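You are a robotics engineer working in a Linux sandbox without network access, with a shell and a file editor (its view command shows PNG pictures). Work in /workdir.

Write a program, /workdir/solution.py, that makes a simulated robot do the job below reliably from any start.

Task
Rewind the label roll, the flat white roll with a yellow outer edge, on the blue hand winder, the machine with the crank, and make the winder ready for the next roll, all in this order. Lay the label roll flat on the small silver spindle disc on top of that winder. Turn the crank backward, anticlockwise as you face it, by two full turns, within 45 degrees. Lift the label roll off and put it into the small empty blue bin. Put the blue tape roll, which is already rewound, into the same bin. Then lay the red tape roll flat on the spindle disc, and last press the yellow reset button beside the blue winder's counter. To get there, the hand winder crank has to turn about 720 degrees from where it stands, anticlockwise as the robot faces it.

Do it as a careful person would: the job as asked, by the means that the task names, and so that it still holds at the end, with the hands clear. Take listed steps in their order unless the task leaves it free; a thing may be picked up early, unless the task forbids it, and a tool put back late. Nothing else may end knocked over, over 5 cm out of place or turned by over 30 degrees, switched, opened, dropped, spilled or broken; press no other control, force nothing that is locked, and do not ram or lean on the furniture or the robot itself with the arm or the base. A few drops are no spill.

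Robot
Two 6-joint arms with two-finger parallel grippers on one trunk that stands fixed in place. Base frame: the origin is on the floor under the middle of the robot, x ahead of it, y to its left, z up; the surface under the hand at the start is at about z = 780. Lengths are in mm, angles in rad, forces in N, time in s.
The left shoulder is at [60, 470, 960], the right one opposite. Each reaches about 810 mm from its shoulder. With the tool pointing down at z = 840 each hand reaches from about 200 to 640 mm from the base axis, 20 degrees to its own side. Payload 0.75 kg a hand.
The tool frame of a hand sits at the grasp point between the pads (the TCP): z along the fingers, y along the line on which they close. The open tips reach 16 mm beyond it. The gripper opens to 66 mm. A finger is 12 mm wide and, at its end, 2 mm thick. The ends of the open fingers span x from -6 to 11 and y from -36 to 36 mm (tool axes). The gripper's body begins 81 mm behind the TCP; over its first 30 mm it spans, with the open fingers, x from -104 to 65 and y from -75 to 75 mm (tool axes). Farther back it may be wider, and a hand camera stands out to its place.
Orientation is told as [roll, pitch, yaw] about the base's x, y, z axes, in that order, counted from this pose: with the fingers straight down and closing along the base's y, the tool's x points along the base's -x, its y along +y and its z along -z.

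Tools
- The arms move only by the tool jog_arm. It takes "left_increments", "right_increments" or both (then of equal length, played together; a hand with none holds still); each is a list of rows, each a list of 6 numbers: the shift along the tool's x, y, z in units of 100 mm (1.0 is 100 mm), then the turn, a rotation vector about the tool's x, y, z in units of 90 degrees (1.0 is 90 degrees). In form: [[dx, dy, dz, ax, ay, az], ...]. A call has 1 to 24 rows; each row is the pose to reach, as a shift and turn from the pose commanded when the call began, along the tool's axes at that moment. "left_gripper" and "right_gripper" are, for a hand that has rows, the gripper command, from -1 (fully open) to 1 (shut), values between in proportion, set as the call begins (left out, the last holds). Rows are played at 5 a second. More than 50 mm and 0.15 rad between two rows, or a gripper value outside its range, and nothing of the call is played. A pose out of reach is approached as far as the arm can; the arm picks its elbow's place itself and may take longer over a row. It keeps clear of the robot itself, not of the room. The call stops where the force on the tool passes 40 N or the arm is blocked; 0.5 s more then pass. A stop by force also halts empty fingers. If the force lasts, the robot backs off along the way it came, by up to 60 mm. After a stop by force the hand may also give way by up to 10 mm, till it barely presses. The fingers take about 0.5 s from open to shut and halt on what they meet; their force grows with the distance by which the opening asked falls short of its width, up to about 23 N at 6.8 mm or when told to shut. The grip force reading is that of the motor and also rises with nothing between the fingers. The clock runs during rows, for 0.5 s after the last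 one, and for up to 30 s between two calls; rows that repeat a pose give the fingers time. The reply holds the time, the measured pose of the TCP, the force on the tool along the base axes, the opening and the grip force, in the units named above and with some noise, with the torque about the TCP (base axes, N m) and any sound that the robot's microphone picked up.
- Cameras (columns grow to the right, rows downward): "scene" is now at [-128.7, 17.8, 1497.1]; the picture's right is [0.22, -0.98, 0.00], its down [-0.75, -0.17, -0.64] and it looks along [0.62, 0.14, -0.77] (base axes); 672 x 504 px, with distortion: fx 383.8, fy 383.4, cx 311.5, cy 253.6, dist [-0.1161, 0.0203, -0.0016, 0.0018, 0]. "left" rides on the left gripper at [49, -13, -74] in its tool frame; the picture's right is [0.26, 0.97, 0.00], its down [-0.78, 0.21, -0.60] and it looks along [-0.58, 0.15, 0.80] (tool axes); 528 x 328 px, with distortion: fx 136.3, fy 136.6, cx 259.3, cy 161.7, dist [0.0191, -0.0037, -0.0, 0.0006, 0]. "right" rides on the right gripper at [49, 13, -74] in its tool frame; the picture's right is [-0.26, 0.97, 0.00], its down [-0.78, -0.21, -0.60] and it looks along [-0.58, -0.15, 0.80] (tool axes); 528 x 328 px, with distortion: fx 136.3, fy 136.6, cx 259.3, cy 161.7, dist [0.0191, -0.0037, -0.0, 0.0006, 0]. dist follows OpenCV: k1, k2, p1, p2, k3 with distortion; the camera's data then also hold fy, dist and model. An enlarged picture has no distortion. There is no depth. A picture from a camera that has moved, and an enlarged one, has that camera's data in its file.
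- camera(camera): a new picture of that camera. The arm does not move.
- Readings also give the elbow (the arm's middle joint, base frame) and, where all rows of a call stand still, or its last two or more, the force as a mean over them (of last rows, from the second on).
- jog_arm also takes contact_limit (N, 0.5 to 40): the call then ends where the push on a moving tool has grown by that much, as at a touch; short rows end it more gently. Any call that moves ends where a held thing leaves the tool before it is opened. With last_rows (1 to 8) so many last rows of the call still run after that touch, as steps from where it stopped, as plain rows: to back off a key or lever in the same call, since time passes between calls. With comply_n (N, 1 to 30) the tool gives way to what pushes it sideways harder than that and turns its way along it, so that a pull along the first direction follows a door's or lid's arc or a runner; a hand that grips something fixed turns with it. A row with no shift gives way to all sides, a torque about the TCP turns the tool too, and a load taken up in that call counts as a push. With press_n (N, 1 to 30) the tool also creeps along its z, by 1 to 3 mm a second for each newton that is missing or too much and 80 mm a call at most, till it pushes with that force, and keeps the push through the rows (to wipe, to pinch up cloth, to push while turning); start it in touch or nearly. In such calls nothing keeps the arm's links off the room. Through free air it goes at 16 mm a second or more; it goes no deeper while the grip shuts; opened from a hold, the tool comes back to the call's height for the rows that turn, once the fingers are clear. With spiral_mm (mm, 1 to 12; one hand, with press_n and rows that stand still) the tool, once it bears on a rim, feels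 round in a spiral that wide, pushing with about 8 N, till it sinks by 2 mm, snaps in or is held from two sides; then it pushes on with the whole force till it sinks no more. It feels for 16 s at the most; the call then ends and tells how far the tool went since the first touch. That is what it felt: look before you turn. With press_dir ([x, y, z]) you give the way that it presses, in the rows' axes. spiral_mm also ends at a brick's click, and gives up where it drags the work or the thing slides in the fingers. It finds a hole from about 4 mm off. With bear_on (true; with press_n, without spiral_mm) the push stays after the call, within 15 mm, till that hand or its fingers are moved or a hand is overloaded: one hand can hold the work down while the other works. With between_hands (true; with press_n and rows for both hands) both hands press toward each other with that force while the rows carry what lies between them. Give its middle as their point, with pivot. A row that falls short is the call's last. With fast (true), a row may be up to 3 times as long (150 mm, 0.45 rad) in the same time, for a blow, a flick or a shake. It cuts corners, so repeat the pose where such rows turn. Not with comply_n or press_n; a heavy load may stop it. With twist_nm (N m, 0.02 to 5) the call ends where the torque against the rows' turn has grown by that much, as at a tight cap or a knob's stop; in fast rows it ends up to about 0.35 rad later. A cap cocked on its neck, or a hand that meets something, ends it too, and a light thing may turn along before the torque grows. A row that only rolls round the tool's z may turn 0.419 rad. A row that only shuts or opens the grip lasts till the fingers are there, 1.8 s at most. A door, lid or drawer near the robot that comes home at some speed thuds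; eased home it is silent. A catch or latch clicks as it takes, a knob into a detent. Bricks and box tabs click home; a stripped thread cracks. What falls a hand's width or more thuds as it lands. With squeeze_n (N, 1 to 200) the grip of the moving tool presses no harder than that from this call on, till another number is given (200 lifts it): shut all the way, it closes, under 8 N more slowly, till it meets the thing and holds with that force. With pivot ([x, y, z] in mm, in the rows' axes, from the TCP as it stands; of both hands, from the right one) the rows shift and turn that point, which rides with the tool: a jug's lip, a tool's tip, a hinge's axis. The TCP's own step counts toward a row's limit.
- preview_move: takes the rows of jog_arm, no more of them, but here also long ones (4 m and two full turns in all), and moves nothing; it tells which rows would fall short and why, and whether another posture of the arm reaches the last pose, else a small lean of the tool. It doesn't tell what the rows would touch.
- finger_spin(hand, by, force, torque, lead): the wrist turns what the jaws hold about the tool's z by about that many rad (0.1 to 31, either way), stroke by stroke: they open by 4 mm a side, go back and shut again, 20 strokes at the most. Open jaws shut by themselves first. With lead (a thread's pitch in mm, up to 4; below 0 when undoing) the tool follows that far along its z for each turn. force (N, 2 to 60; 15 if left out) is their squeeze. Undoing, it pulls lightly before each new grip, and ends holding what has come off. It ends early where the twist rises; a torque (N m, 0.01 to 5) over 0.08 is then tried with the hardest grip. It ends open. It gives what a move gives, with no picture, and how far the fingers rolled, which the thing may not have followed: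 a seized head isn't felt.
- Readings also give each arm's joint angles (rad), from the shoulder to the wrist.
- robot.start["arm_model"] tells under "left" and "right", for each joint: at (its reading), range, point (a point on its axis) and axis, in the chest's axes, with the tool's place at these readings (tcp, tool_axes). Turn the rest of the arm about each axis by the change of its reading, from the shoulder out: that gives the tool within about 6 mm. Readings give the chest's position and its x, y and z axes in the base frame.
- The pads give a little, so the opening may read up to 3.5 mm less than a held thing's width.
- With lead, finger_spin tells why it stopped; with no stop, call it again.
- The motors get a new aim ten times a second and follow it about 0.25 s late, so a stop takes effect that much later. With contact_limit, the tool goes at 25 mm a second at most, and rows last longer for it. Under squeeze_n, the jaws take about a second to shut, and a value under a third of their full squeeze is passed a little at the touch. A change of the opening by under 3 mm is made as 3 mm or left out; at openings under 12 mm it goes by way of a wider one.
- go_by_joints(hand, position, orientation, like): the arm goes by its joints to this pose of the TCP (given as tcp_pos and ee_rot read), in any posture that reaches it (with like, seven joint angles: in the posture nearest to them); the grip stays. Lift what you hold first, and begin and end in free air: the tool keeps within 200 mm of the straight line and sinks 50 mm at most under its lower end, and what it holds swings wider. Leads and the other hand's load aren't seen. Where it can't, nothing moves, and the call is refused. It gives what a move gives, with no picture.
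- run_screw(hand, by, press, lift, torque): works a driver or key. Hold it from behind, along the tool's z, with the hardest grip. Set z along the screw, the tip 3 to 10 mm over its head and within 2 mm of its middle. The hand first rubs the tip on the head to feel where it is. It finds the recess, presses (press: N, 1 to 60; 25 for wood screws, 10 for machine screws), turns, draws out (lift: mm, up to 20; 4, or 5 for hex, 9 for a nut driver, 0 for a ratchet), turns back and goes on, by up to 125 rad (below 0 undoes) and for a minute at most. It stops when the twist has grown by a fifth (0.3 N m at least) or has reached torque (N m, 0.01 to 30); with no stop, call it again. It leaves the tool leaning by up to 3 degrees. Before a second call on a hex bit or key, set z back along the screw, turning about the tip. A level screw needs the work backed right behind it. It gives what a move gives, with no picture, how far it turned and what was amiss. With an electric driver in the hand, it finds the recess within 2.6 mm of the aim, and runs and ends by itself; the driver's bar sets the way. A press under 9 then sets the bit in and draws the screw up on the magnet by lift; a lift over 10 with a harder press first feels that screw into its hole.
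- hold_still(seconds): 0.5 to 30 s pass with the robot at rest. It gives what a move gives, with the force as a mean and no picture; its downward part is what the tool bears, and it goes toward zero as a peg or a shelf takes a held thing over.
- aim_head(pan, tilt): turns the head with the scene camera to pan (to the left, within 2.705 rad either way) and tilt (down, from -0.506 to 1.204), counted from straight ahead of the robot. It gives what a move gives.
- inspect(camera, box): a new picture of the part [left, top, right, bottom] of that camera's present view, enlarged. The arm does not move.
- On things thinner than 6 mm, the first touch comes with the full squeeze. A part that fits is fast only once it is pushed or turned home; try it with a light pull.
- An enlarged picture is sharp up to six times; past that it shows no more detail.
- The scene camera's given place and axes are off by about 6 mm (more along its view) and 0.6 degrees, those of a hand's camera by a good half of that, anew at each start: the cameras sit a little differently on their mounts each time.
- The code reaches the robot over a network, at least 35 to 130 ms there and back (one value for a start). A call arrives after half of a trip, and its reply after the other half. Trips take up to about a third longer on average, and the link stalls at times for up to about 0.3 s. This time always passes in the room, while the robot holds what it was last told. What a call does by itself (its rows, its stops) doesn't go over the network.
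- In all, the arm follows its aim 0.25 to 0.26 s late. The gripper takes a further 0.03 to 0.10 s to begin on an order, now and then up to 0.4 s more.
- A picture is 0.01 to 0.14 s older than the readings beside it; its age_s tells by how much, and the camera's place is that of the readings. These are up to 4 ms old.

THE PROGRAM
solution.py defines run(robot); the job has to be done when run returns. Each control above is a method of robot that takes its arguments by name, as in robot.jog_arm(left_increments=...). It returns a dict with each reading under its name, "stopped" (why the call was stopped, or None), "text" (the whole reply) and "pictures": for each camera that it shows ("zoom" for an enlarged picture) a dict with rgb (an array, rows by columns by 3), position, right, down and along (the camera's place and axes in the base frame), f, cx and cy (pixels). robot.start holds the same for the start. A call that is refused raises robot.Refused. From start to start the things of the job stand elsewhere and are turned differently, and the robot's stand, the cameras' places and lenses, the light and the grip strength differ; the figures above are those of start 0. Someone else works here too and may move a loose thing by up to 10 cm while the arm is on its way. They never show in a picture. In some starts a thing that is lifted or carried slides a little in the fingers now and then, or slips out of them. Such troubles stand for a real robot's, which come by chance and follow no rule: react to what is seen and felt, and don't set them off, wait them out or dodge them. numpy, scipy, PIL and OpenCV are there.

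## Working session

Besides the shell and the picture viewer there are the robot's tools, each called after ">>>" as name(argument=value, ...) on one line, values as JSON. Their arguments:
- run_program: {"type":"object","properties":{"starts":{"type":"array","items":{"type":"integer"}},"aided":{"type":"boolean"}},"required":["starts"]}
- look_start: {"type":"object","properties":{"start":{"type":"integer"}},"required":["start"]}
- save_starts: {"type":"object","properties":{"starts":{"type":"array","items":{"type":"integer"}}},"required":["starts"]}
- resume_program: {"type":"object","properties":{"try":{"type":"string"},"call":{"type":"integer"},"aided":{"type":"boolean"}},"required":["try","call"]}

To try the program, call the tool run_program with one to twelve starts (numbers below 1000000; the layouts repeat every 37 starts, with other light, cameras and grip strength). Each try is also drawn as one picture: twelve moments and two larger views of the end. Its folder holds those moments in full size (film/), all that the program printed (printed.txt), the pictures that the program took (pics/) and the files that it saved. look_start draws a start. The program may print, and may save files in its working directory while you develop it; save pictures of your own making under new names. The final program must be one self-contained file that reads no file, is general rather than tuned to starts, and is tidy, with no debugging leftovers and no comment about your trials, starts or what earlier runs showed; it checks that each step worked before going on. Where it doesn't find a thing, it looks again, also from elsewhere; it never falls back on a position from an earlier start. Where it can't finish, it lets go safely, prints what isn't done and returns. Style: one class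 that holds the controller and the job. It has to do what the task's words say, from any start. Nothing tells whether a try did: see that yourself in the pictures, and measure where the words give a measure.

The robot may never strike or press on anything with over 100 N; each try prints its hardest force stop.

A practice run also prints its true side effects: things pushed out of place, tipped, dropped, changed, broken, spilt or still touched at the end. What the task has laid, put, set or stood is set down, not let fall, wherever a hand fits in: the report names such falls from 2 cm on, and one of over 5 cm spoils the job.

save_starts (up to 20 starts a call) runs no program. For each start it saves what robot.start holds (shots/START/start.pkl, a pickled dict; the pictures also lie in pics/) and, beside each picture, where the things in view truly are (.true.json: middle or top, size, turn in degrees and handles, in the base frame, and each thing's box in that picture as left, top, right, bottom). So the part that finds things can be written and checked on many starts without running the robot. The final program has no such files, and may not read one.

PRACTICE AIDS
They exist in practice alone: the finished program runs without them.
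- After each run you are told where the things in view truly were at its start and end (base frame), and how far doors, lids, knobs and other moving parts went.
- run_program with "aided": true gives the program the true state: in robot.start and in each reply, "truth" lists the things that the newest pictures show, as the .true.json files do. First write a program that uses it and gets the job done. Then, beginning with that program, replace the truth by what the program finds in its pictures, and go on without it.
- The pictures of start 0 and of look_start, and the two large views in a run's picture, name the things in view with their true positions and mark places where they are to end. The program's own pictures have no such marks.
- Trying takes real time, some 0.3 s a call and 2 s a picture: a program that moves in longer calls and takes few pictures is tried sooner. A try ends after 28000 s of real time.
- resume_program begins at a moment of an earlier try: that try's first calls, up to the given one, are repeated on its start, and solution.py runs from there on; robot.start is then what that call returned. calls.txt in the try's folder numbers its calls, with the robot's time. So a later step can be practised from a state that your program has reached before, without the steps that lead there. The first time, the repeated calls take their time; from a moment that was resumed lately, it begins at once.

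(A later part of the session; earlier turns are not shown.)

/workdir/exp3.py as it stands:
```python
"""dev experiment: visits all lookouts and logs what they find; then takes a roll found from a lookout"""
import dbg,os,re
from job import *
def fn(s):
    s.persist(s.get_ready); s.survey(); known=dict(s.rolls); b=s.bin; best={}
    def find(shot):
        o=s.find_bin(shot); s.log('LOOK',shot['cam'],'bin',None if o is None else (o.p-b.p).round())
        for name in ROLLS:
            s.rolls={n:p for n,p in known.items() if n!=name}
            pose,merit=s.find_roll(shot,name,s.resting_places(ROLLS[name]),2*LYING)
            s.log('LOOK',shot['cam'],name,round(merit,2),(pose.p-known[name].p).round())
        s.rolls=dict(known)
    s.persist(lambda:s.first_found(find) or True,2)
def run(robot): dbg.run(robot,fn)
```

>>> run_program(starts=[9,15], aided=true)

```text
start 9: the program ran to its end; ended at 87 s after 45 calls; force stops 0; side effects: none; picture: runs/020_start9/film.png
truly, at the start (base frame, mm): tag roll middle [422.0, 46.0, 793.0], turned 95.0 degrees; hand winder spindle top [740.0, 290.0, 944.0], turned -90.0 degrees; hand winder crank middle [589.0, 290.0, 900.0], turned to -0.0 degrees (shut 0.0, open 360.0); wound bin middle [409.0, -118.0, 815.0], turned -99.0 degrees; tape roll middle [582.0, -75.0, 789.0], turned 175.0 degrees; tape roll middle [681.0, -194.0, 789.0], turned -113.0 degrees; hand winder reset button middle [616.0, 65.0, 860.0], slid to -0.0 (shut 0.0, open 6.0); wire offcut middle [445.0, 188.0, 784.0], turned -1.0 degrees; wire offcut middle [399.0, 323.0, 784.0], turned 58.0 degrees; wire offcut middle [530.0, 85.0, 784.0], turned -111.0 degrees
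truly, at the end (base frame, mm): tag roll middle [422.0, 46.0, 793.0], turned 95.0 degrees; hand winder spindle top [740.0, 290.0, 944.0], turned -90.0 degrees; hand winder crank middle [589.0, 290.0, 900.0], turned to -0.0 degrees (shut 0.0, open 360.0); wound bin middle [409.0, -118.0, 815.0], turned -99.0 degrees; tape roll middle [582.0, -75.0, 789.0], turned 175.0 degrees; tape roll middle [681.0, -194.0, 789.0], turned -113.0 degrees; hand winder reset button middle [616.0, 65.0, 860.0], slid to -0.0 (shut 0.0, open 6.0); wire offcut middle [399.0, 323.0, 784.0], turned 58.0 degrees; bobbin middle [436.0, 695.0, 800.0], turned 180.0 degrees; slot liner former power switch middle [614.0, -510.0, 842.0], turned to 0.0 degrees (shut 0.0, open 90.0); coil winder start button middle [566.0, 660.0, 845.0], slid to -0.0 (shut 0.0, open 6.0); bobbin middle [428.0, 780.0, 800.0], turned -154.0 degrees; coil winder reset button middle [566.0, 730.0, 845.0], slid to -0.0 (shut 0.0, open 6.0); wire offcut middle [445.0, 188.0, 784.0], turned -1.0 degrees; slot liner former guard middle [738.0, -555.0, 978.0], turned to -0.0 degrees (shut 0.0, open 95.0); bobbin middle [441.0, 865.0, 800.0], turned -143.0 degrees
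truly, parts that move: hand winder crank turns from 0 (shut) to 360 (open) degrees: -0 at the start, -0 to -0 on the way, -0 at the end; hand winder reset button slides from 0 (shut) to 6 (open) mm: -0 at the start, -0 to -0 on the way, -0 at the end; coil winder start button slides from 0 (shut) to 6 (open) mm: -0 at the start, -0 to -0 on the way, -0 at the end; coil winder reset button slides from 0 (shut) to 6 (open) mm: -0 at the start, -0 to -0 on the way, -0 at the end; slot liner former power switch turns from 0 (shut) to 90 (open) degrees: 0 at the start, 0 to 0 on the way, 0 at the end; slot liner former guard turns from 0 (shut) to 95 (open) degrees: -0 at the start, -0 to -0 on the way, -0 at the end; slot liner former creasing roller turns from 0 (shut) to 360 (open) degrees: 0 at the start, 0 to 0 on the way, 0 at the end; hand winder spindle turns from 0 (shut) to 360 (open) degrees: -0 at the start, -0 to -0 on the way, -0 at the end

start 15: the program ran to its end; ended at 84 s after 45 calls; force stops 0; side effects: none; picture: runs/020_start15/film.png
truly, at the start (base frame, mm): tag roll middle [323.0, 135.0, 793.0], turned 26.0 degrees; hand winder spindle top [690.0, 390.0, 944.0], turned -90.0 degrees; hand winder crank middle [539.0, 390.0, 900.0], turned to -0.0 degrees (shut 0.0, open 360.0); wound bin middle [343.0, -66.0, 815.0], turned 172.0 degrees; tape roll middle [529.0, 13.0, 789.0], turned -97.0 degrees; tape roll middle [635.0, -79.0, 789.0], turned 87.0 degrees; hand winder reset button middle [566.0, 165.0, 860.0], slid to -0.0 (shut 0.0, open 6.0); wire offcut middle [367.0, 260.0, 784.0], turned -1.0 degrees; wire offcut middle [321.0, 395.0, 784.0], turned 58.0 degrees; slot liner former power switch middle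 [564.0, -410.0, 842.0], turned to 0.0 degrees (shut 0.0, open 90.0); slot liner former guard middle [688.0, -455.0, 978.0], turned to -0.0 degrees (shut 0.0, open 95.0); wire offcut middle [452.0, 157.0, 784.0], turned -111.0 degrees
truly, at the end (base frame, mm): tag roll middle [323.0, 135.0, 793.0], turned 26.0 degrees; hand winder spindle top [690.0, 390.0, 944.0], turned -90.0 degrees; hand winder crank middle [539.0, 390.0, 900.0], turned to -0.0 degrees (shut 0.0, open 360.0); wound bin middle [343.0, -66.0, 815.0], turned 172.0 degrees; tape roll middle [529.0, 13.0, 789.0], turned -97.0 degrees; tape roll middle [635.0, -79.0, 789.0], turned 87.0 degrees; hand winder reset button middle [566.0, 165.0, 860.0], slid to -0.0 (shut 0.0, open 6.0); wire offcut middle [321.0, 395.0, 784.0], turned 58.0 degrees; slot liner former power switch middle [564.0, -410.0, 842.0], turned to 0.0 degrees (shut 0.0, open 90.0); wire offcut middle [367.0, 260.0, 784.0], turned -1.0 degrees; slot liner former start button middle [566.0, -700.0, 848.0], slid to -0.0 (shut 0.0, open 6.0); coil winder start button middle [516.0, 760.0, 845.0], slid to -0.0 (shut 0.0, open 6.0); slot liner former guard middle [688.0, -455.0, 978.0], turned to -0.0 degrees (shut 0.0, open 95.0); bobbin middle [386.0, 795.0, 800.0], turned 180.0 degrees; hand winder spindle middle [690.0, 390.0, 939.0], turned to -0.0 degrees (shut 0.0, open 360.0); slot liner former creasing roller middle [710.0, -450.0, 950.0], turned to 0.0 degrees (shut 0.0, open 360.0)
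truly, parts that move: hand winder crank turns from 0 (shut) to 360 (open) degrees: -0 at the start, -0 to -0 on the way, -0 at the end; hand winder reset button slides from 0 (shut) to 6 (open) mm: -0 at the start, -0 to -0 on the way, -0 at the end; slot liner former power switch turns from 0 (shut) to 90 (open) degrees: 0 at the start, 0 to 0 on the way, 0 at the end; slot liner former guard turns from 0 (shut) to 95 (open) degrees: -0 at the start, -0 to -0 on the way, -0 at the end; coil winder start button slides from 0 (shut) to 6 (open) mm: -0 at the start, -0 to -0 on the way, -0 at the end; hand winder spindle turns from 0 (shut) to 360 (open) degrees: -0 at the start, -0 to -0 on the way, -0 at the end; coil winder reset button slides from 0 (shut) to 6 (open) mm: -0 at the start, -0 to -0 on the way, -0 at the end; slot liner former start button slides from 0 (shut) to 6 (open) mm: -0 at the start, -0 to -0 on the way, -0 at the end
```

```bash
cd /workdir && for s in 9 15; do grep -E "LOOK|travel|EXC|Trace|end cpu" runs/020_start$s/log.txt | tail -28 | cut -c1-130; done
```

```text
c20 t30  travel l [320 500 1000] err [0.3 -2.5 6.7] tilt 15 q [0.04 -0.48 2.24 0.07 1.11 -0.06] r317 trim [6 11 1 -1 0 5]
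c24 t38  LOOK scene bin [ 9. -0. -0.]
c24 t38  LOOK scene label roll 0.88 [9. 1. 0.]
c24 t38  LOOK scene blue tape roll 0.52 [11. -0. -0.]
c24 t38  LOOK scene red tape roll 0.83 [13. -1.  0.]
c28 t45  LOOK scene bin [-10.  -1.   0.]
c28 t45  LOOK scene label roll 0.83 [-6. -1.  0.]
c28 t45  LOOK scene blue tape roll 0.74 [-7. -1. -0.]
c28 t45  LOOK scene red tape roll 0.85 [-7. -1. -0.]
c32 t55  travel r [448 -138 970] err [-1.5 -1.6 -1.6] tilt 0 q [0.70 0.55 1.07 -0.00 1.52 0.73] r549 trim [-0 5 -11 1 7 -1]
c33 t55  LOOK right bin [ 3. 13.  0.]
c33 t55  LOOK right label roll 0.88 [-2. 23.  3.]
c33 t55  LOOK right blue tape roll 0.65 [ 3. 21.  0.]
c33 t55  LOOK right red tape roll 0.85 [ 5. 24. -1.]
c34 t63  travel r [320 -500 1000] err [4.3 1.4 7.7] tilt 15 q [-0.12 -0.47 2.22 0.01 1.11 -0.02] r320 trim [-3 6 -1 0 4 -5]
c37 t68  travel l [435 162 970] err [-1.1 1.2 -1.2] tilt 0 q [-0.70 0.50 1.16 0.03 1.52 -0.65] r537 trim [0 4 -9 1 6 1]
c38 t68  LOOK left bin [13.  9. -0.]
c38 t68  LOOK left label roll 0.93 [ 9.  7. -1.]
c38 t68  LOOK left blue tape roll 0.71 [ 61. 215. 147.]
c38 t68  LOOK left red tape roll 0.0 [168. 252. 151.]
c39 t76  travel l [320 500 1000] err [1.4 0.8 8.0] tilt 15 q [0.05 -0.48 2.23 0.07 1.12 -0.04] r319 trim [-0 11 -2 -1 3 1]
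c42 t79  travel l [502 441 970] err [-1.4 0.1 -1.2] tilt 0 q [-0.10 0.32 1.44 0.05 1.39 -0.05] r492 trim [0 2 -5 -0 3 1]
c43 t79  LOOK left bin None
c43 t79  LOOK left label roll 0.0 [358. 310. 169.]
c43 t79  LOOK left blue tape roll 0.7 [200. 415. 147.]
c43 t79  LOOK left red tape roll 0.0 [181. 511. 156.]
c44 t86  travel l [320 500 1000] err [3.5 0.9 7.2] tilt 15 q [0.05 -0.47 2.23 0.07 1.11 -0.04] r320 trim [-0 5 3 -2 3 -0]
c45 t87  end cpu 40.297306221
c20 t26  travel l [320 500 1000] err [-0.8 0.7 3.5] tilt 15 q [0.09 -0.46 2.23 -0.01 1.10 -0.03] r319 trim [-1 11 -2 -0 1 -0]
c24 t33  LOOK scene bin [ 5.  1. -0.]
c24 t33  LOOK scene label roll 0.89 [5. 1. 0.]
c24 t33  LOOK scene blue tape roll 0.7 [ 8.  1. -0.]
c24 t33  LOOK scene red tape roll 0.89 [ 9.  1. -0.]
c28 t40  LOOK scene bin [-3. -1. -0.]
c28 t40  LOOK scene label roll 0.85 [-3. -1. -0.]
c28 t40  LOOK scene blue tape roll 0.72 [-3. -1. -0.]
c28 t40  LOOK scene red tape roll 0.9 [-3. -0. -1.]
c32 t52  travel r [401 -31 970] err [0.3 -0.2 -2.3] tilt 0 q [0.90 0.81 0.62 -0.01 1.72 0.90] r593 trim [-1 1 -5 0 4 -1]
c33 t52  LOOK right bin [-2. -6. -0.]
c33 t52  LOOK right label roll 0.91 [ 3. -5.  0.]
c33 t52  LOOK right blue tape roll 0.69 [-1. -9. -1.]
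c33 t52  LOOK right red tape roll 0.86 [-6. -9. -0.]
c34 t61  travel r [320 -500 1000] err [-1.3 -1.5 7.9] tilt 15 q [-0.15 -0.48 2.23 0.02 1.10 -0.06] r318 trim [6 13 -3 -5 1 8]
c37 t65  travel l [382 269 970] err [0.4 0.2 1.9] tilt 0 q [-0.56 0.13 1.70 -0.01 1.30 -0.59] r443 trim [-1 3 -1 1 2 1]
c38 t65  LOOK left bin [-26.  83.  -0.]
c38 t65  LOOK left label roll 0.92 [ 2.  3. -0.]
c38 t65  LOOK left blue tape roll 0.71 [ 62. 235. 144.]
c38 t65  LOOK left red tape roll 0.26 [ 26. 316. 151.]
c39 t72  travel l [320 500 1000] err [0.3 -1.0 2.6] tilt 15 q [0.07 -0.46 2.23 0.01 1.10 -0.05] r319 trim [3 8 -1 -2 4 3]
c42 t75  travel l [442 549 970] err [-1.6 -0.8 0.5] tilt 0 q [0.18 0.15 1.68 -0.01 1.31 0.16] r447 trim [0 5 -6 0 4 -0]
c43 t75  LOOK left bin None
c43 t75  LOOK left label roll 0.2 [363. 334. 162.]
c43 t75  LOOK left blue tape roll 0.19 [-45. 467.  -0.]
c43 t75  LOOK left red tape roll 0.11 [156. 497. 152.]
c44 t83  travel l [320 500 1000] err [2.2 1.8 6.4] tilt 15 q [0.08 -0.45 2.21 0.00 1.11 -0.04] r324 trim [-3 6 4 -0 -2 -2]
c45 t84  end cpu 40.632417411000006
```

```bash
cd /workdir && ls && cat solution.py | head -20 && wc -l job.py && diff job.py v/job_020.py && echo same
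```

```text
__pycache__
bins.py
data.py
dbg.py
dev.py
e1.py
e2.py
ed.py
exp1.py
exp2.py
exp3.py
fit0.py
fr.py
fr2.py
job.py
last.py
lg.py
meas.py
meas2.py
mont.py
off.py
pics
plan.py
runs
shots
solution.py
start0
summ.py
t1.py
t10.py
t11.py
t12.py
t13.py
t14.py
t15.py
t16.py
t17.py
t18.py
t19.py
t2.py
t20.py
t21.py
t22.py
t23.py
t24.py
t25.py
t26.py
t27.py
t28.py
t29.py
t3.py
t30.py
t31.py
t32.py
t33.py
t34.py
t4.py
t5.py
t6.py
t7.py
t8.py
t9.py
tab.py
v
import sys
sys.path.insert(0,'/workdir')
from exp3 import run
1682 job.py
same
```

```bash
cd /workdir && sed -n 1,430p job.py
```

```text
"""Rewind the label roll on the hand winder and make the winder ready for the next roll.

Things are found by fitting 3D edge and colour models to the scene camera's pictures. The same
models, seen by a hand's camera, tell where that hand truly is. Lengths are in mm, angles in rad.
"""
from collections import namedtuple
from functools import partial

import cv2
import numpy as np
from scipy.spatial.transform import Rotation

Pose = namedtuple("Pose", "p R")
Solid = namedtuple("Solid", "p R half bore")  # a box, or with a bore a tube along its z
Model = namedtuple("Model", "edges probes")  # rows of (point, tangent) and of (point, colour)
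Roll = namedtuple("Roll", "radius core hole height colour depth")  # depth: of the fingertips
Load = namedtuple("Load", "hand name grip")  # grip: the tool's pose in the roll's frame

X, Y, Z = np.eye(3)
ORIGIN = Pose(np.zeros(3), np.eye(3))
DEG = np.pi / 180
TABLE = 780.0
STEP = 2.5  # between the points of a model's edge
EDGE_DOUBT = 2.5  # in pixels; large, since the points of one edge err together
BLUE, BLUISH, RED, YELLOW, BROWN, PALE, DARK = range(7)

# The arms.
HANDS = ("left", "right")
FINGERS_DOWN = np.diag([-1.0, 1.0, -1.0])
UPPER_ARM, FOREARM, WRIST, ELBOW_OFFSET = 305.9, 300.0, 199.7, 0.1974
LONG_REACH, REACH, FULL_STRETCH = 555.0, 597.0, 603.5  # of the wrist, from the shoulder
SAG = np.array([0.0, -21.8, -7.3, 0.0, -2.0, 0.0]) / 1000  # aim less reading, at each joint
FRICTION = np.array([3.2, 18.8, 8.0, 3.4, 5.0, 3.0]) / 1000  # half of each joint's dead band
FULL_GAP = 66.0
TIP = np.array([8.4, 0.0, 16.3])  # the fingertips' lowest corner when the tool tilts forward
NOSE = np.array([-6.0, 0.0, 17.0])  # and their foremost corner
# Rows of z, least and greatest x, least and greatest y; y counts outward from the pad.
FINGER = np.array([(-81, -22, 16, 10, 28), (-48, -23, 28, 5, 31), (-22, -14, 17, 2, 17),
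                   (0, -6.5, 12, 0, 8), (16.3, -1.5, 8.4, 0, 2)])
FINGER_EDGES = (((16.6, 16.9, -22), (8.4, 1.5, 16.3)),
                ((8.4, 0, 16.3), (-1.2, 0, 16.3), (-20, 4.5, -40)))
HAND_BOXES = (((-38, 20), np.arange(-75, 76, 15), (-81, -111)),  # finger rail
              ((32, 44, 54, 65), (-24, -8, 8, 24), (-72, -92)),  # hand camera
              ((-55, -70, -88, -106), (-22, 0, 22), (-81, -125)),  # camera bracket
              ((-28, 28), (-30, 30), (-130, -155, -180, -205, -230)))  # wrist

ROLLS = {"label roll": Roll(47.6, 30.0, 27.0, 26.0, YELLOW, 17.0),
         "blue tape roll": Roll(39.6, 25.0, 21.8, 19.0, BLUISH, 13.5),
         "red tape roll": Roll(39.6, 25.0, 21.8, 19.0, RED, 13.5)}
END_PLACES = {"label roll": "bin", "blue tape roll": "bin", "red tape roll": "disc"}

# Doubts about a pose, as shifts along and turns about x, y and z.
LYING = np.array([4, 4, 1.5, 2 * DEG, 2 * DEG, 0])  # the first guess at a flat roll
LEANING = np.array([9, 9, 4, 14 * DEG, 14 * DEG, 0])  # at one that has fallen on something
HELD = np.array([4.5, 3, 4, 5 * DEG, 7.5 * DEG, 0])  # at one between the pads, in its own frame
FAR = np.array([7, 7, 4, 2.5 * DEG, 2.5 * DEG, 2.5 * DEG])  # a hand that has come a long way
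NEAR = np.array([4, 4, 3, 1.5 * DEG, 1.5 * DEG, 1.5 * DEG])  # a hand that has just looked
PRIOR = 0.006  # what it takes off a fit's score to be out by the doubt

# The winder, counted from the table under the crank's hub; x leads into the machine.
HUB = np.array([0.0, 0.0, 85.0])
CRANK_RADIUS, HANDLE_RADIUS, HANDLE_END, HANDLE_ROOT = 55.0, 9.2, -95.0, -30.0
ARM_PLACE, ARM_RADIUS = -23.5, 6.3
DISC, DISC_RADIUS, PIN_HEIGHT = np.array([111.0, 0.0, 164.0]), 35.0, 28.0
BUTTON, BUTTON_RADIUS, BUTTON_TRAVEL = np.array([-19.0, -225.0, 80.0]), 11.5, 6.0
BARE_PANEL = ((0,), (-80, -50, 45), (30, 70, 110))
HOUSING = ((1, 216), (-260, 80), (0, 150))
BENCH = ((-300, 330), (-700, 250))
KEEP_OUT = (((85, 200), (-215, -145), (360, 430)),  # pulley
            ((175, 197), (-211, -189), (150, 430)),  # its post
            ((195, 340), (-500, -280), (0, 100)),  # wire spools
            ((-65, 340), (240, 800), (0, 280)),  # the machine to the left
            ((-25, 340), (-1200, -730), (0, 260)),  # the machine to the right
            ((0, 140), (-740, -630), (0, 45)))  # its tray

# The bin, counted from the table under its middle; x leads to its low front.
BIN_FLOOR, BIN_HEIGHT = 5.0, 70.0
THICK_WALL = 22.0  # added to its walls in planning, so that no finger is planned through them

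# Planning.
TILTS = (2, 12, 22, 30, 38, 46, 54)
GRIPS = [(hand, tilt * DEG, side) for hand in HANDS for tilt in TILTS for side in (1, -1)]
YAWS = np.arange(0, 360, 10) * DEG
HOVER = 50.0  # above a grip, from where the hand looks and goes straight down
DESCENTS = {"disc": (HOVER, PIN_HEIGHT + 10, 10), "bin": (85, 74, 38), "bench": (HOVER, 35, 18)}
RELAY_COST, TOO_COSTLY = 6.0, 200.0
GRIP_RANGE = 735.0  # on the bench, from under a shoulder
DRAG_LENGTH, DRAG_TILTS = 85.0, (56 * DEG, 44 * DEG)
LOOKOUTS = (("right", -170, -430), ("left", -190, -130), ("left", -130, 150))  # from the winder
CRANK_TILT, CRANK_GRIP, CRANK_GAP, CRANK_BACK = 24 * DEG, -80.0, 46.0, 35.0


class Retry(Exception):
    """A step went wrong and can be tried again after a new look."""


# ---------------------------------------------------------------------------------- geometry

def unit(v):
    return v / np.maximum(np.linalg.norm(v, axis=-1, keepdims=True), 1e-9)


def capped(v, length):
    return unit(v) * min(np.linalg.norm(v), length)


def turn(vector):
    return Rotation.from_rotvec(vector).as_matrix()


def turn_of(R):
    return Rotation.from_matrix(R).as_rotvec()


def about(axis, angle):
    return turn(np.multiply.outer(angle, axis))


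def align(a, b):
    """The least turn that takes the direction a to b."""
    return turn(unit(np.cross(a, b)) * np.arccos(np.clip(a @ b, -1, 1)))


def tool_axes(yaw, tilt):
    """Fingers closing level, and tilted forward from straight down in the direction yaw."""
    return about(Z, yaw) @ about(Y, -tilt) @ FINGERS_DOWN


def to_base(frame, points):
    return points @ frame.R.T + frame.p


def to_local(frame, points):
    return (points - frame.p) @ frame.R


def compose(a, b, *more):
    """The pose b, given in the frame a (or in many), in a's own outer frame; and so on."""
    pose = Pose(a.p + a.R @ b.p, a.R @ b.R)
    return compose(pose, *more) if more else pose


def inverse(a):
    return Pose(-a.p @ a.R, a.R.T)


def raised(pose, height):
    return Pose(pose.p + height * Z, pose.R)


def blend(a, b, count):
    """So many poses along the straight way from a to b, the last of them b."""
    t = np.arange(1, count + 1)[:, None] / count
    return Pose(a.p + t * (b.p - a.p), a.R @ turn(t * turn_of(a.R.T @ b.R)))


def lean_of(pose):
    return np.arccos(min(abs(pose.R[2, 2]), 1.0))


def spread(poses, points):
    """The points as they lie in each of many poses."""
    return points @ np.swapaxes(poses.R, -1, -2) + poses.p[..., None, :]


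def excess(value, limit, scale):
    return (np.maximum(value - limit, 0) / scale) ** 2


def grid(*axes):
    return np.stack(np.meshgrid(*axes, indexing="ij"), -1).reshape(-1, len(axes)).astype(float)


def box(frame, xs, ys, zs):
    low, high = np.sort([xs, ys, zs], axis=1).T
    return Solid(to_base(frame, (low + high) / 2), frame.R, (high - low) / 2, None)


def tube(a, b, radius, bore=0.0):
    half = np.array([radius, radius, np.linalg.norm(b - a) / 2])
    return Solid((a + b) / 2, align(Z, unit(b - a)), half, bore)


def clearance(points, solids, cap=40.0):
    """The signed distance from each point to the nearest solid, up to cap."""
    flat = points.reshape(-1, 3)
    nearest = np.full(len(flat), cap, float)
    low, high = flat.min(0, initial=np.inf), flat.max(0, initial=-np.inf)
    for solid in solids:
        extent = np.abs(solid.R) @ solid.half + cap
        if (solid.p - extent > high).any() or (solid.p + extent < low).any():
            continue
        near = np.flatnonzero((np.abs(flat - solid.p) < extent).all(1))
        q = np.abs(to_local(solid, flat[near]))
        if solid.bore is None:
            q = q - solid.half
        else:
            r = np.hypot(q[:, 0], q[:, 1])
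            radial = np.maximum(r - solid.half[0], solid.bore - r if solid.bore else -np.inf)
            q = np.stack([radial, q[:, 2] - solid.half[2]], 1)
        distance = np.linalg.norm(np.maximum(q, 0), axis=1) + np.minimum(q.max(1), 0)
        nearest[near] = np.minimum(nearest[near], distance)
    return nearest.reshape(points.shape[:-1])


# ------------------------------------------------------------------------------------ models

def circle(centre, radius, count=None, axis=Z):
    count = count or round(2 * np.pi * radius / STEP)
    a = (np.arange(count) + 0.5) * 2 * np.pi / count
    R = align(Z, axis)
    out, along = np.c_[np.cos(a), np.sin(a), 0 * a], np.c_[-np.sin(a), np.cos(a), 0 * a]
    return np.hstack([centre + radius * out @ R.T, along @ R.T])


def polyline(corners):
    corners, rows = np.array(corners, float), []
    for a, b in zip(corners, corners[1:]):
        count = max(1, round(np.linalg.norm(b - a) / STEP))
        points = a + np.outer((np.arange(count) + 0.5) / count, b - a)
        rows.append(np.hstack([points, np.tile(unit(b - a), (count, 1))]))
    return np.vstack(rows)


def panel(x, ys, zs):
    return polyline([(x, ys[i], zs[j]) for i, j in ((0, 0), (1, 0), (1, 1), (0, 1), (0, 0))])


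def flanks(a, b, radius_a, radius_b, eye):
    """The two outlines of a cylinder or cone from a to b, as seen from eye."""
    axis = unit(b - a)
    view = eye - a - axis * ((eye - a) @ axis)
    cos = min(radius_a / max(np.linalg.norm(view), 1e-6), 0.9)
    across = np.sqrt(1 - cos ** 2) * unit(np.cross(axis, view))
    outs = [cos * unit(view) + across, cos * unit(view) - across]
    return np.vstack([polyline([a + radius_a * out, b + radius_b * out]) for out in outs])


def painted(points, colour):
    return np.c_[points[:, :3], np.full(len(points), colour)]


def roll_solid(roll, pose):
    return Solid(pose.p, pose.R, np.array([roll.radius, roll.radius, roll.height / 2]), roll.hole)


def roll_model(roll, eye):
    top = Z * roll.height / 2 * (1 if eye[2] >= 0 else -1)
    edges = [circle(top, roll.radius), circle(top, roll.core), circle(top, roll.hole),
             circle(-top, roll.radius), circle(-top, roll.hole),
             flanks(-top, top, roll.radius, roll.radius, eye)]
    face = PALE if roll.colour == YELLOW else roll.colour
    outer, inner = circle(0.2 * top, roll.radius, 48), circle(0.4 * top, roll.hole, 36)
    facing = [(unit(eye - c[:, :3]) * np.cross(c[:, 3:], Z)).sum(1) for c in (outer, inner)]
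    probes = [painted(outer[facing[0] > 0.28], roll.colour),
              painted(inner[facing[1] < -0.2], BROWN),
              painted(circle(top, (roll.radius + roll.core) / 2, 14), face)]
    return Model(np.vstack(edges), np.vstack(probes))


def bin_solids(pose, thicker=0.0):
    """The bin's walls, which can be made thicker on their outer side."""
    wide = 69 + thicker
    solids = [box(pose, (-100 - thicker, -96), (-wide, wide), (0, BIN_HEIGHT))]
    for s in (1, -1):
        solids += [box(pose, (-100, 76), (64 * s, wide * s), (0, 62)),
                   box(pose, (76, 99), (64 * s, wide * s), (20, 47)),
                   box(pose, (-100, 68), (61 * s, (wide + 4) * s), (64, BIN_HEIGHT))]
    front = Pose(to_base(pose, np.array([77.0, 0, BIN_FLOOR])), pose.R @ about(Y, 0.48))
    return solids + [box(front, (0, 4 + thicker), (-69, 69), (0, 41))]


def bin_model():
    edges = [polyline([(x, -y, z), (x, y, z)]) for x, y, z in (
        (-100, 73, 70), (-96, 61, 70), (100, 70, 40), (95, 64, 40), (-96, 64, 5), (77, 64, 5))]
    across = np.arange(-50, 51, 20)
    probes = [grid([-98], across, [25, 50]), grid([88], across, [22])]
    for s in (1, -1):
        lines = ([(-100, 73, 70), (68, 73, 70), (68, 61, 70), (-96, 61, 70)],
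                 [(68, 68, 66), (100, 68, 40), (79, 69, 0), (-100, 69, 0), (-100, 69, 64)],
                 [(95, 64, 40), (77, 64, 5), (-96, 64, 5), (-96, 64, 62)])
        edges += [polyline(np.array(line) * [1, s, 1]) for line in lines]
        probes.append(grid(np.arange(-80, 61, 20), [66 * s], [25, 48]))
    return Model(np.vstack(edges), painted(np.vstack(probes), BLUE))


def bin_rim():
    """The part of the bin's model that shows from all sides."""
    edges, probes = bin_model()
    return Model(edges[edges[:, 2] > 38], probes)


def handle_place(angle):
    """The crank handle's axis; the angle counts anticlockwise from the top."""
    return HUB + CRANK_RADIUS * about(X, -angle) @ Z


def crank_tubes(angle):
    handle = handle_place(angle)
    return ((handle + HANDLE_END * X, handle + HANDLE_ROOT * X, HANDLE_RADIUS),
            (HUB + ARM_PLACE * X, handle + ARM_PLACE * X, ARM_RADIUS))


def crank_model(angle, eye):
    tubes = crank_tubes(angle)
    end = tubes[0][0]
    edges = [circle(end, HANDLE_RADIUS, axis=X)] + [flanks(a, b, r, r, eye) for a, b, r in tubes]
    return Model(np.vstack(edges), painted(circle(end, HANDLE_RADIUS / 2, 8, X), DARK))


def winder_model(eye):
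    (front, back), (right, left), (_, top) = HOUSING
    edges = [panel(0, (-250, 70), (10, 140)), panel(0, (-200, 20), (124, 136)),
             panel(-4, (-194, -106), (66, 102)), circle(HUB - 14 * X, 13.5, axis=X),
             circle(BUTTON, BUTTON_RADIUS, axis=X), circle(BUTTON + 11 * X, 14.5, axis=X),
             flanks(BUTTON, BUTTON + 11 * X, BUTTON_RADIUS, BUTTON_RADIUS, eye),
             polyline([(front, left, 0), (front, left, top), (back, left, top), (back, right, top),
                       (front, right, top), (front, right, 0)]),
             polyline([(front, left, top), (front, right, top)]),
             circle(DISC, DISC_RADIUS), circle(DISC - 12 * Z, DISC_RADIUS),
             flanks(DISC, DISC + PIN_HEIGHT * Z, 5.8, 3.0, eye),
             circle(np.array([107.0, -170, top + 3]), 70)]
    probes = [painted(grid([-4], np.arange(-180, -119, 12), [74, 95]), RED),
              painted(circle(BUTTON, 5, 8, X), YELLOW), painted(circle(DISC, 20, 8), PALE),
              painted(grid(*BARE_PANEL), PALE)]
    return Model(np.vstack(edges), np.vstack(probes))


def placed(model, pose):
    edges, probes = model
    return Model(np.hstack([to_base(pose, edges[:, :3]), edges[:, 3:] @ pose.R.T]),
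                 np.c_[to_base(pose, probes[:, :3]), probes[:, 3]])


def joined(*models):
    return Model(*(np.vstack(parts) for parts in zip(*models)))


def finger_points(gap):
    """Points along the edges of each of the two fingers."""
    zs = np.linspace(FINGER[0, 0], FINGER[-1, 0], 11)
    sections = np.stack([np.interp(zs, FINGER[:, 0], column) for column in FINGER.T], 1)
    points = np.vstack([sections[:, [i, j, 0]] for i in (1, 2) for j in (3, 4)])
    return np.stack([(points + Y * gap / 2) * [1, s, 1] for s in (1, -1)])


def finger_model(gap):
    edges = np.vstack([polyline(np.array(line) + Y * gap / 2) for line in FINGER_EDGES])
    return Model(np.vstack([edges, edges * [1, -1, 1, 1, -1, 1]]), np.zeros((0, 4)))


def hand_points(gap):
    return np.vstack([*finger_points(gap), *(grid(*axes) for axes in HAND_BOXES)])


def wall_grip(roll, tilt, side):
    """The tool's pose in a roll's frame, with one finger in the hole and one outside."""
    R = tool_axes(0.0, tilt)
    return Pose(np.array([0, side * ((roll.radius + roll.hole) / 2 - 1),
                          roll.height / 2 - roll.depth - (R @ TIP)[2]]), R)


def open_gap(roll):
    return roll.radius - roll.hole + 18


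# ------------------------------------------------------------------------------------ the job

class WinderJob:
    """The controller of both arms, their sight and planning, and the steps of the job."""

    def __init__(self, robot):
        self.robot = robot
        self.reply = robot.start
        self.random = np.random.default_rng(0)
        chest = np.array(robot.start["chest position"])
        self.shoulder = {h: chest + robot.start["arm_model"][h]["point"][1] for h in HANDS}
        self.aim = {h: self.reading(h) for h in HANDS}  # the commanded pose
        self.trim = {h: np.zeros(6) for h in HANDS}  # learnt part of the joints' sag
        self.shift = {h: np.zeros(3) for h in HANDS}  # true place less the read one
        self.twist = {h: np.eye(3) for h in HANDS}  # true axes in the read ones
        self.usual_shift = np.zeros(3)  # the part of the shift that is common to all postures
        self.error_at_winder = None  # the left hand's shift and twist in front of the winder
        self.mount = dict.fromkeys((*HANDS, "scene"), ORIGIN)  # error of a camera's place
        self.white = np.ones(3)  # the colour in which the scene camera shows the winder's panel
        self.load = None
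        self.pan = self.overview = self.winder = self.bin = None
        self.surveyed = None  # the reply after which the bench was last surveyed
        self.crank = 0.0  # anticlockwise from the top, with its full turns
        self.crank_goal = None
        self.rolls = {}
        self.litter = []
        self.setbacks = self.relays = 0  # in the present step
        self.fumbles = 0  # setbacks since a roll was last taken up

    # -------------------------------------------------------------------------------- motion

    def reading(self, hand):
        R = Rotation.from_euler("xyz", self.reply[hand + "_ee_rot"]).as_matrix() @ FINGERS_DOWN
        return Pose(np.array(self.reply[hand + "_tcp_pos"], float), R)

    def pose(self, hand):
        """Where the tool truly is, as far as its camera has shown."""
        p, R = self.reading(hand)
        return Pose(p + self.shift[hand], R @ self.twist[hand])

    def as_read(self, hand, pose):
        return Pose(pose.p - self.shift[hand], pose.R @ self.twist[hand].T)

    def gap(self, hand):
        return self.reply[hand + "_opening"]

    def joints(self, hand, pose):
        """The joint angles, elbow up, of one pose or many, and the wrist's reach."""
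        w = pose.p - WRIST * pose.R[..., 2] - self.shoulder[hand]
        reach = np.linalg.norm(w, axis=-1)
        d = np.clip(reach, 100, FULL_STRETCH)
        waist = np.arctan2(w[..., 1], w[..., 0])
        lift = np.arccos((UPPER_ARM ** 2 + d ** 2 - FOREARM ** 2) / (2 * UPPER_ARM * d))
        shoulder = np.arccos(w[..., 2] / reach) - lift - ELBOW_OFFSET
        bend = np.arccos((d ** 2 - UPPER_ARM ** 2 - FOREARM ** 2) / (2 * UPPER_ARM * FOREARM))
        elbow = bend + ELBOW_OFFSET
        M = np.swapaxes(about(Z, waist) @ about(Y, shoulder + elbow), -1, -2) @ pose.R
        way = np.where(M[..., 0, 2] < -0.45 * np.abs(M[..., 1, 2]), -1, 1)  # that the wrist bends
        wrist = [np.arctan2(way * M[..., 1, 2], way * M[..., 0, 2]),
                 way * np.arccos(np.clip(M[..., 2, 2], -1, 1)),
                 np.arctan2(way * M[..., 2, 1], -way * M[..., 2, 0])]
        return np.stack([waist, shoulder, elbow, *wrist], -1), reach

    def forward(self, hand, q):
```

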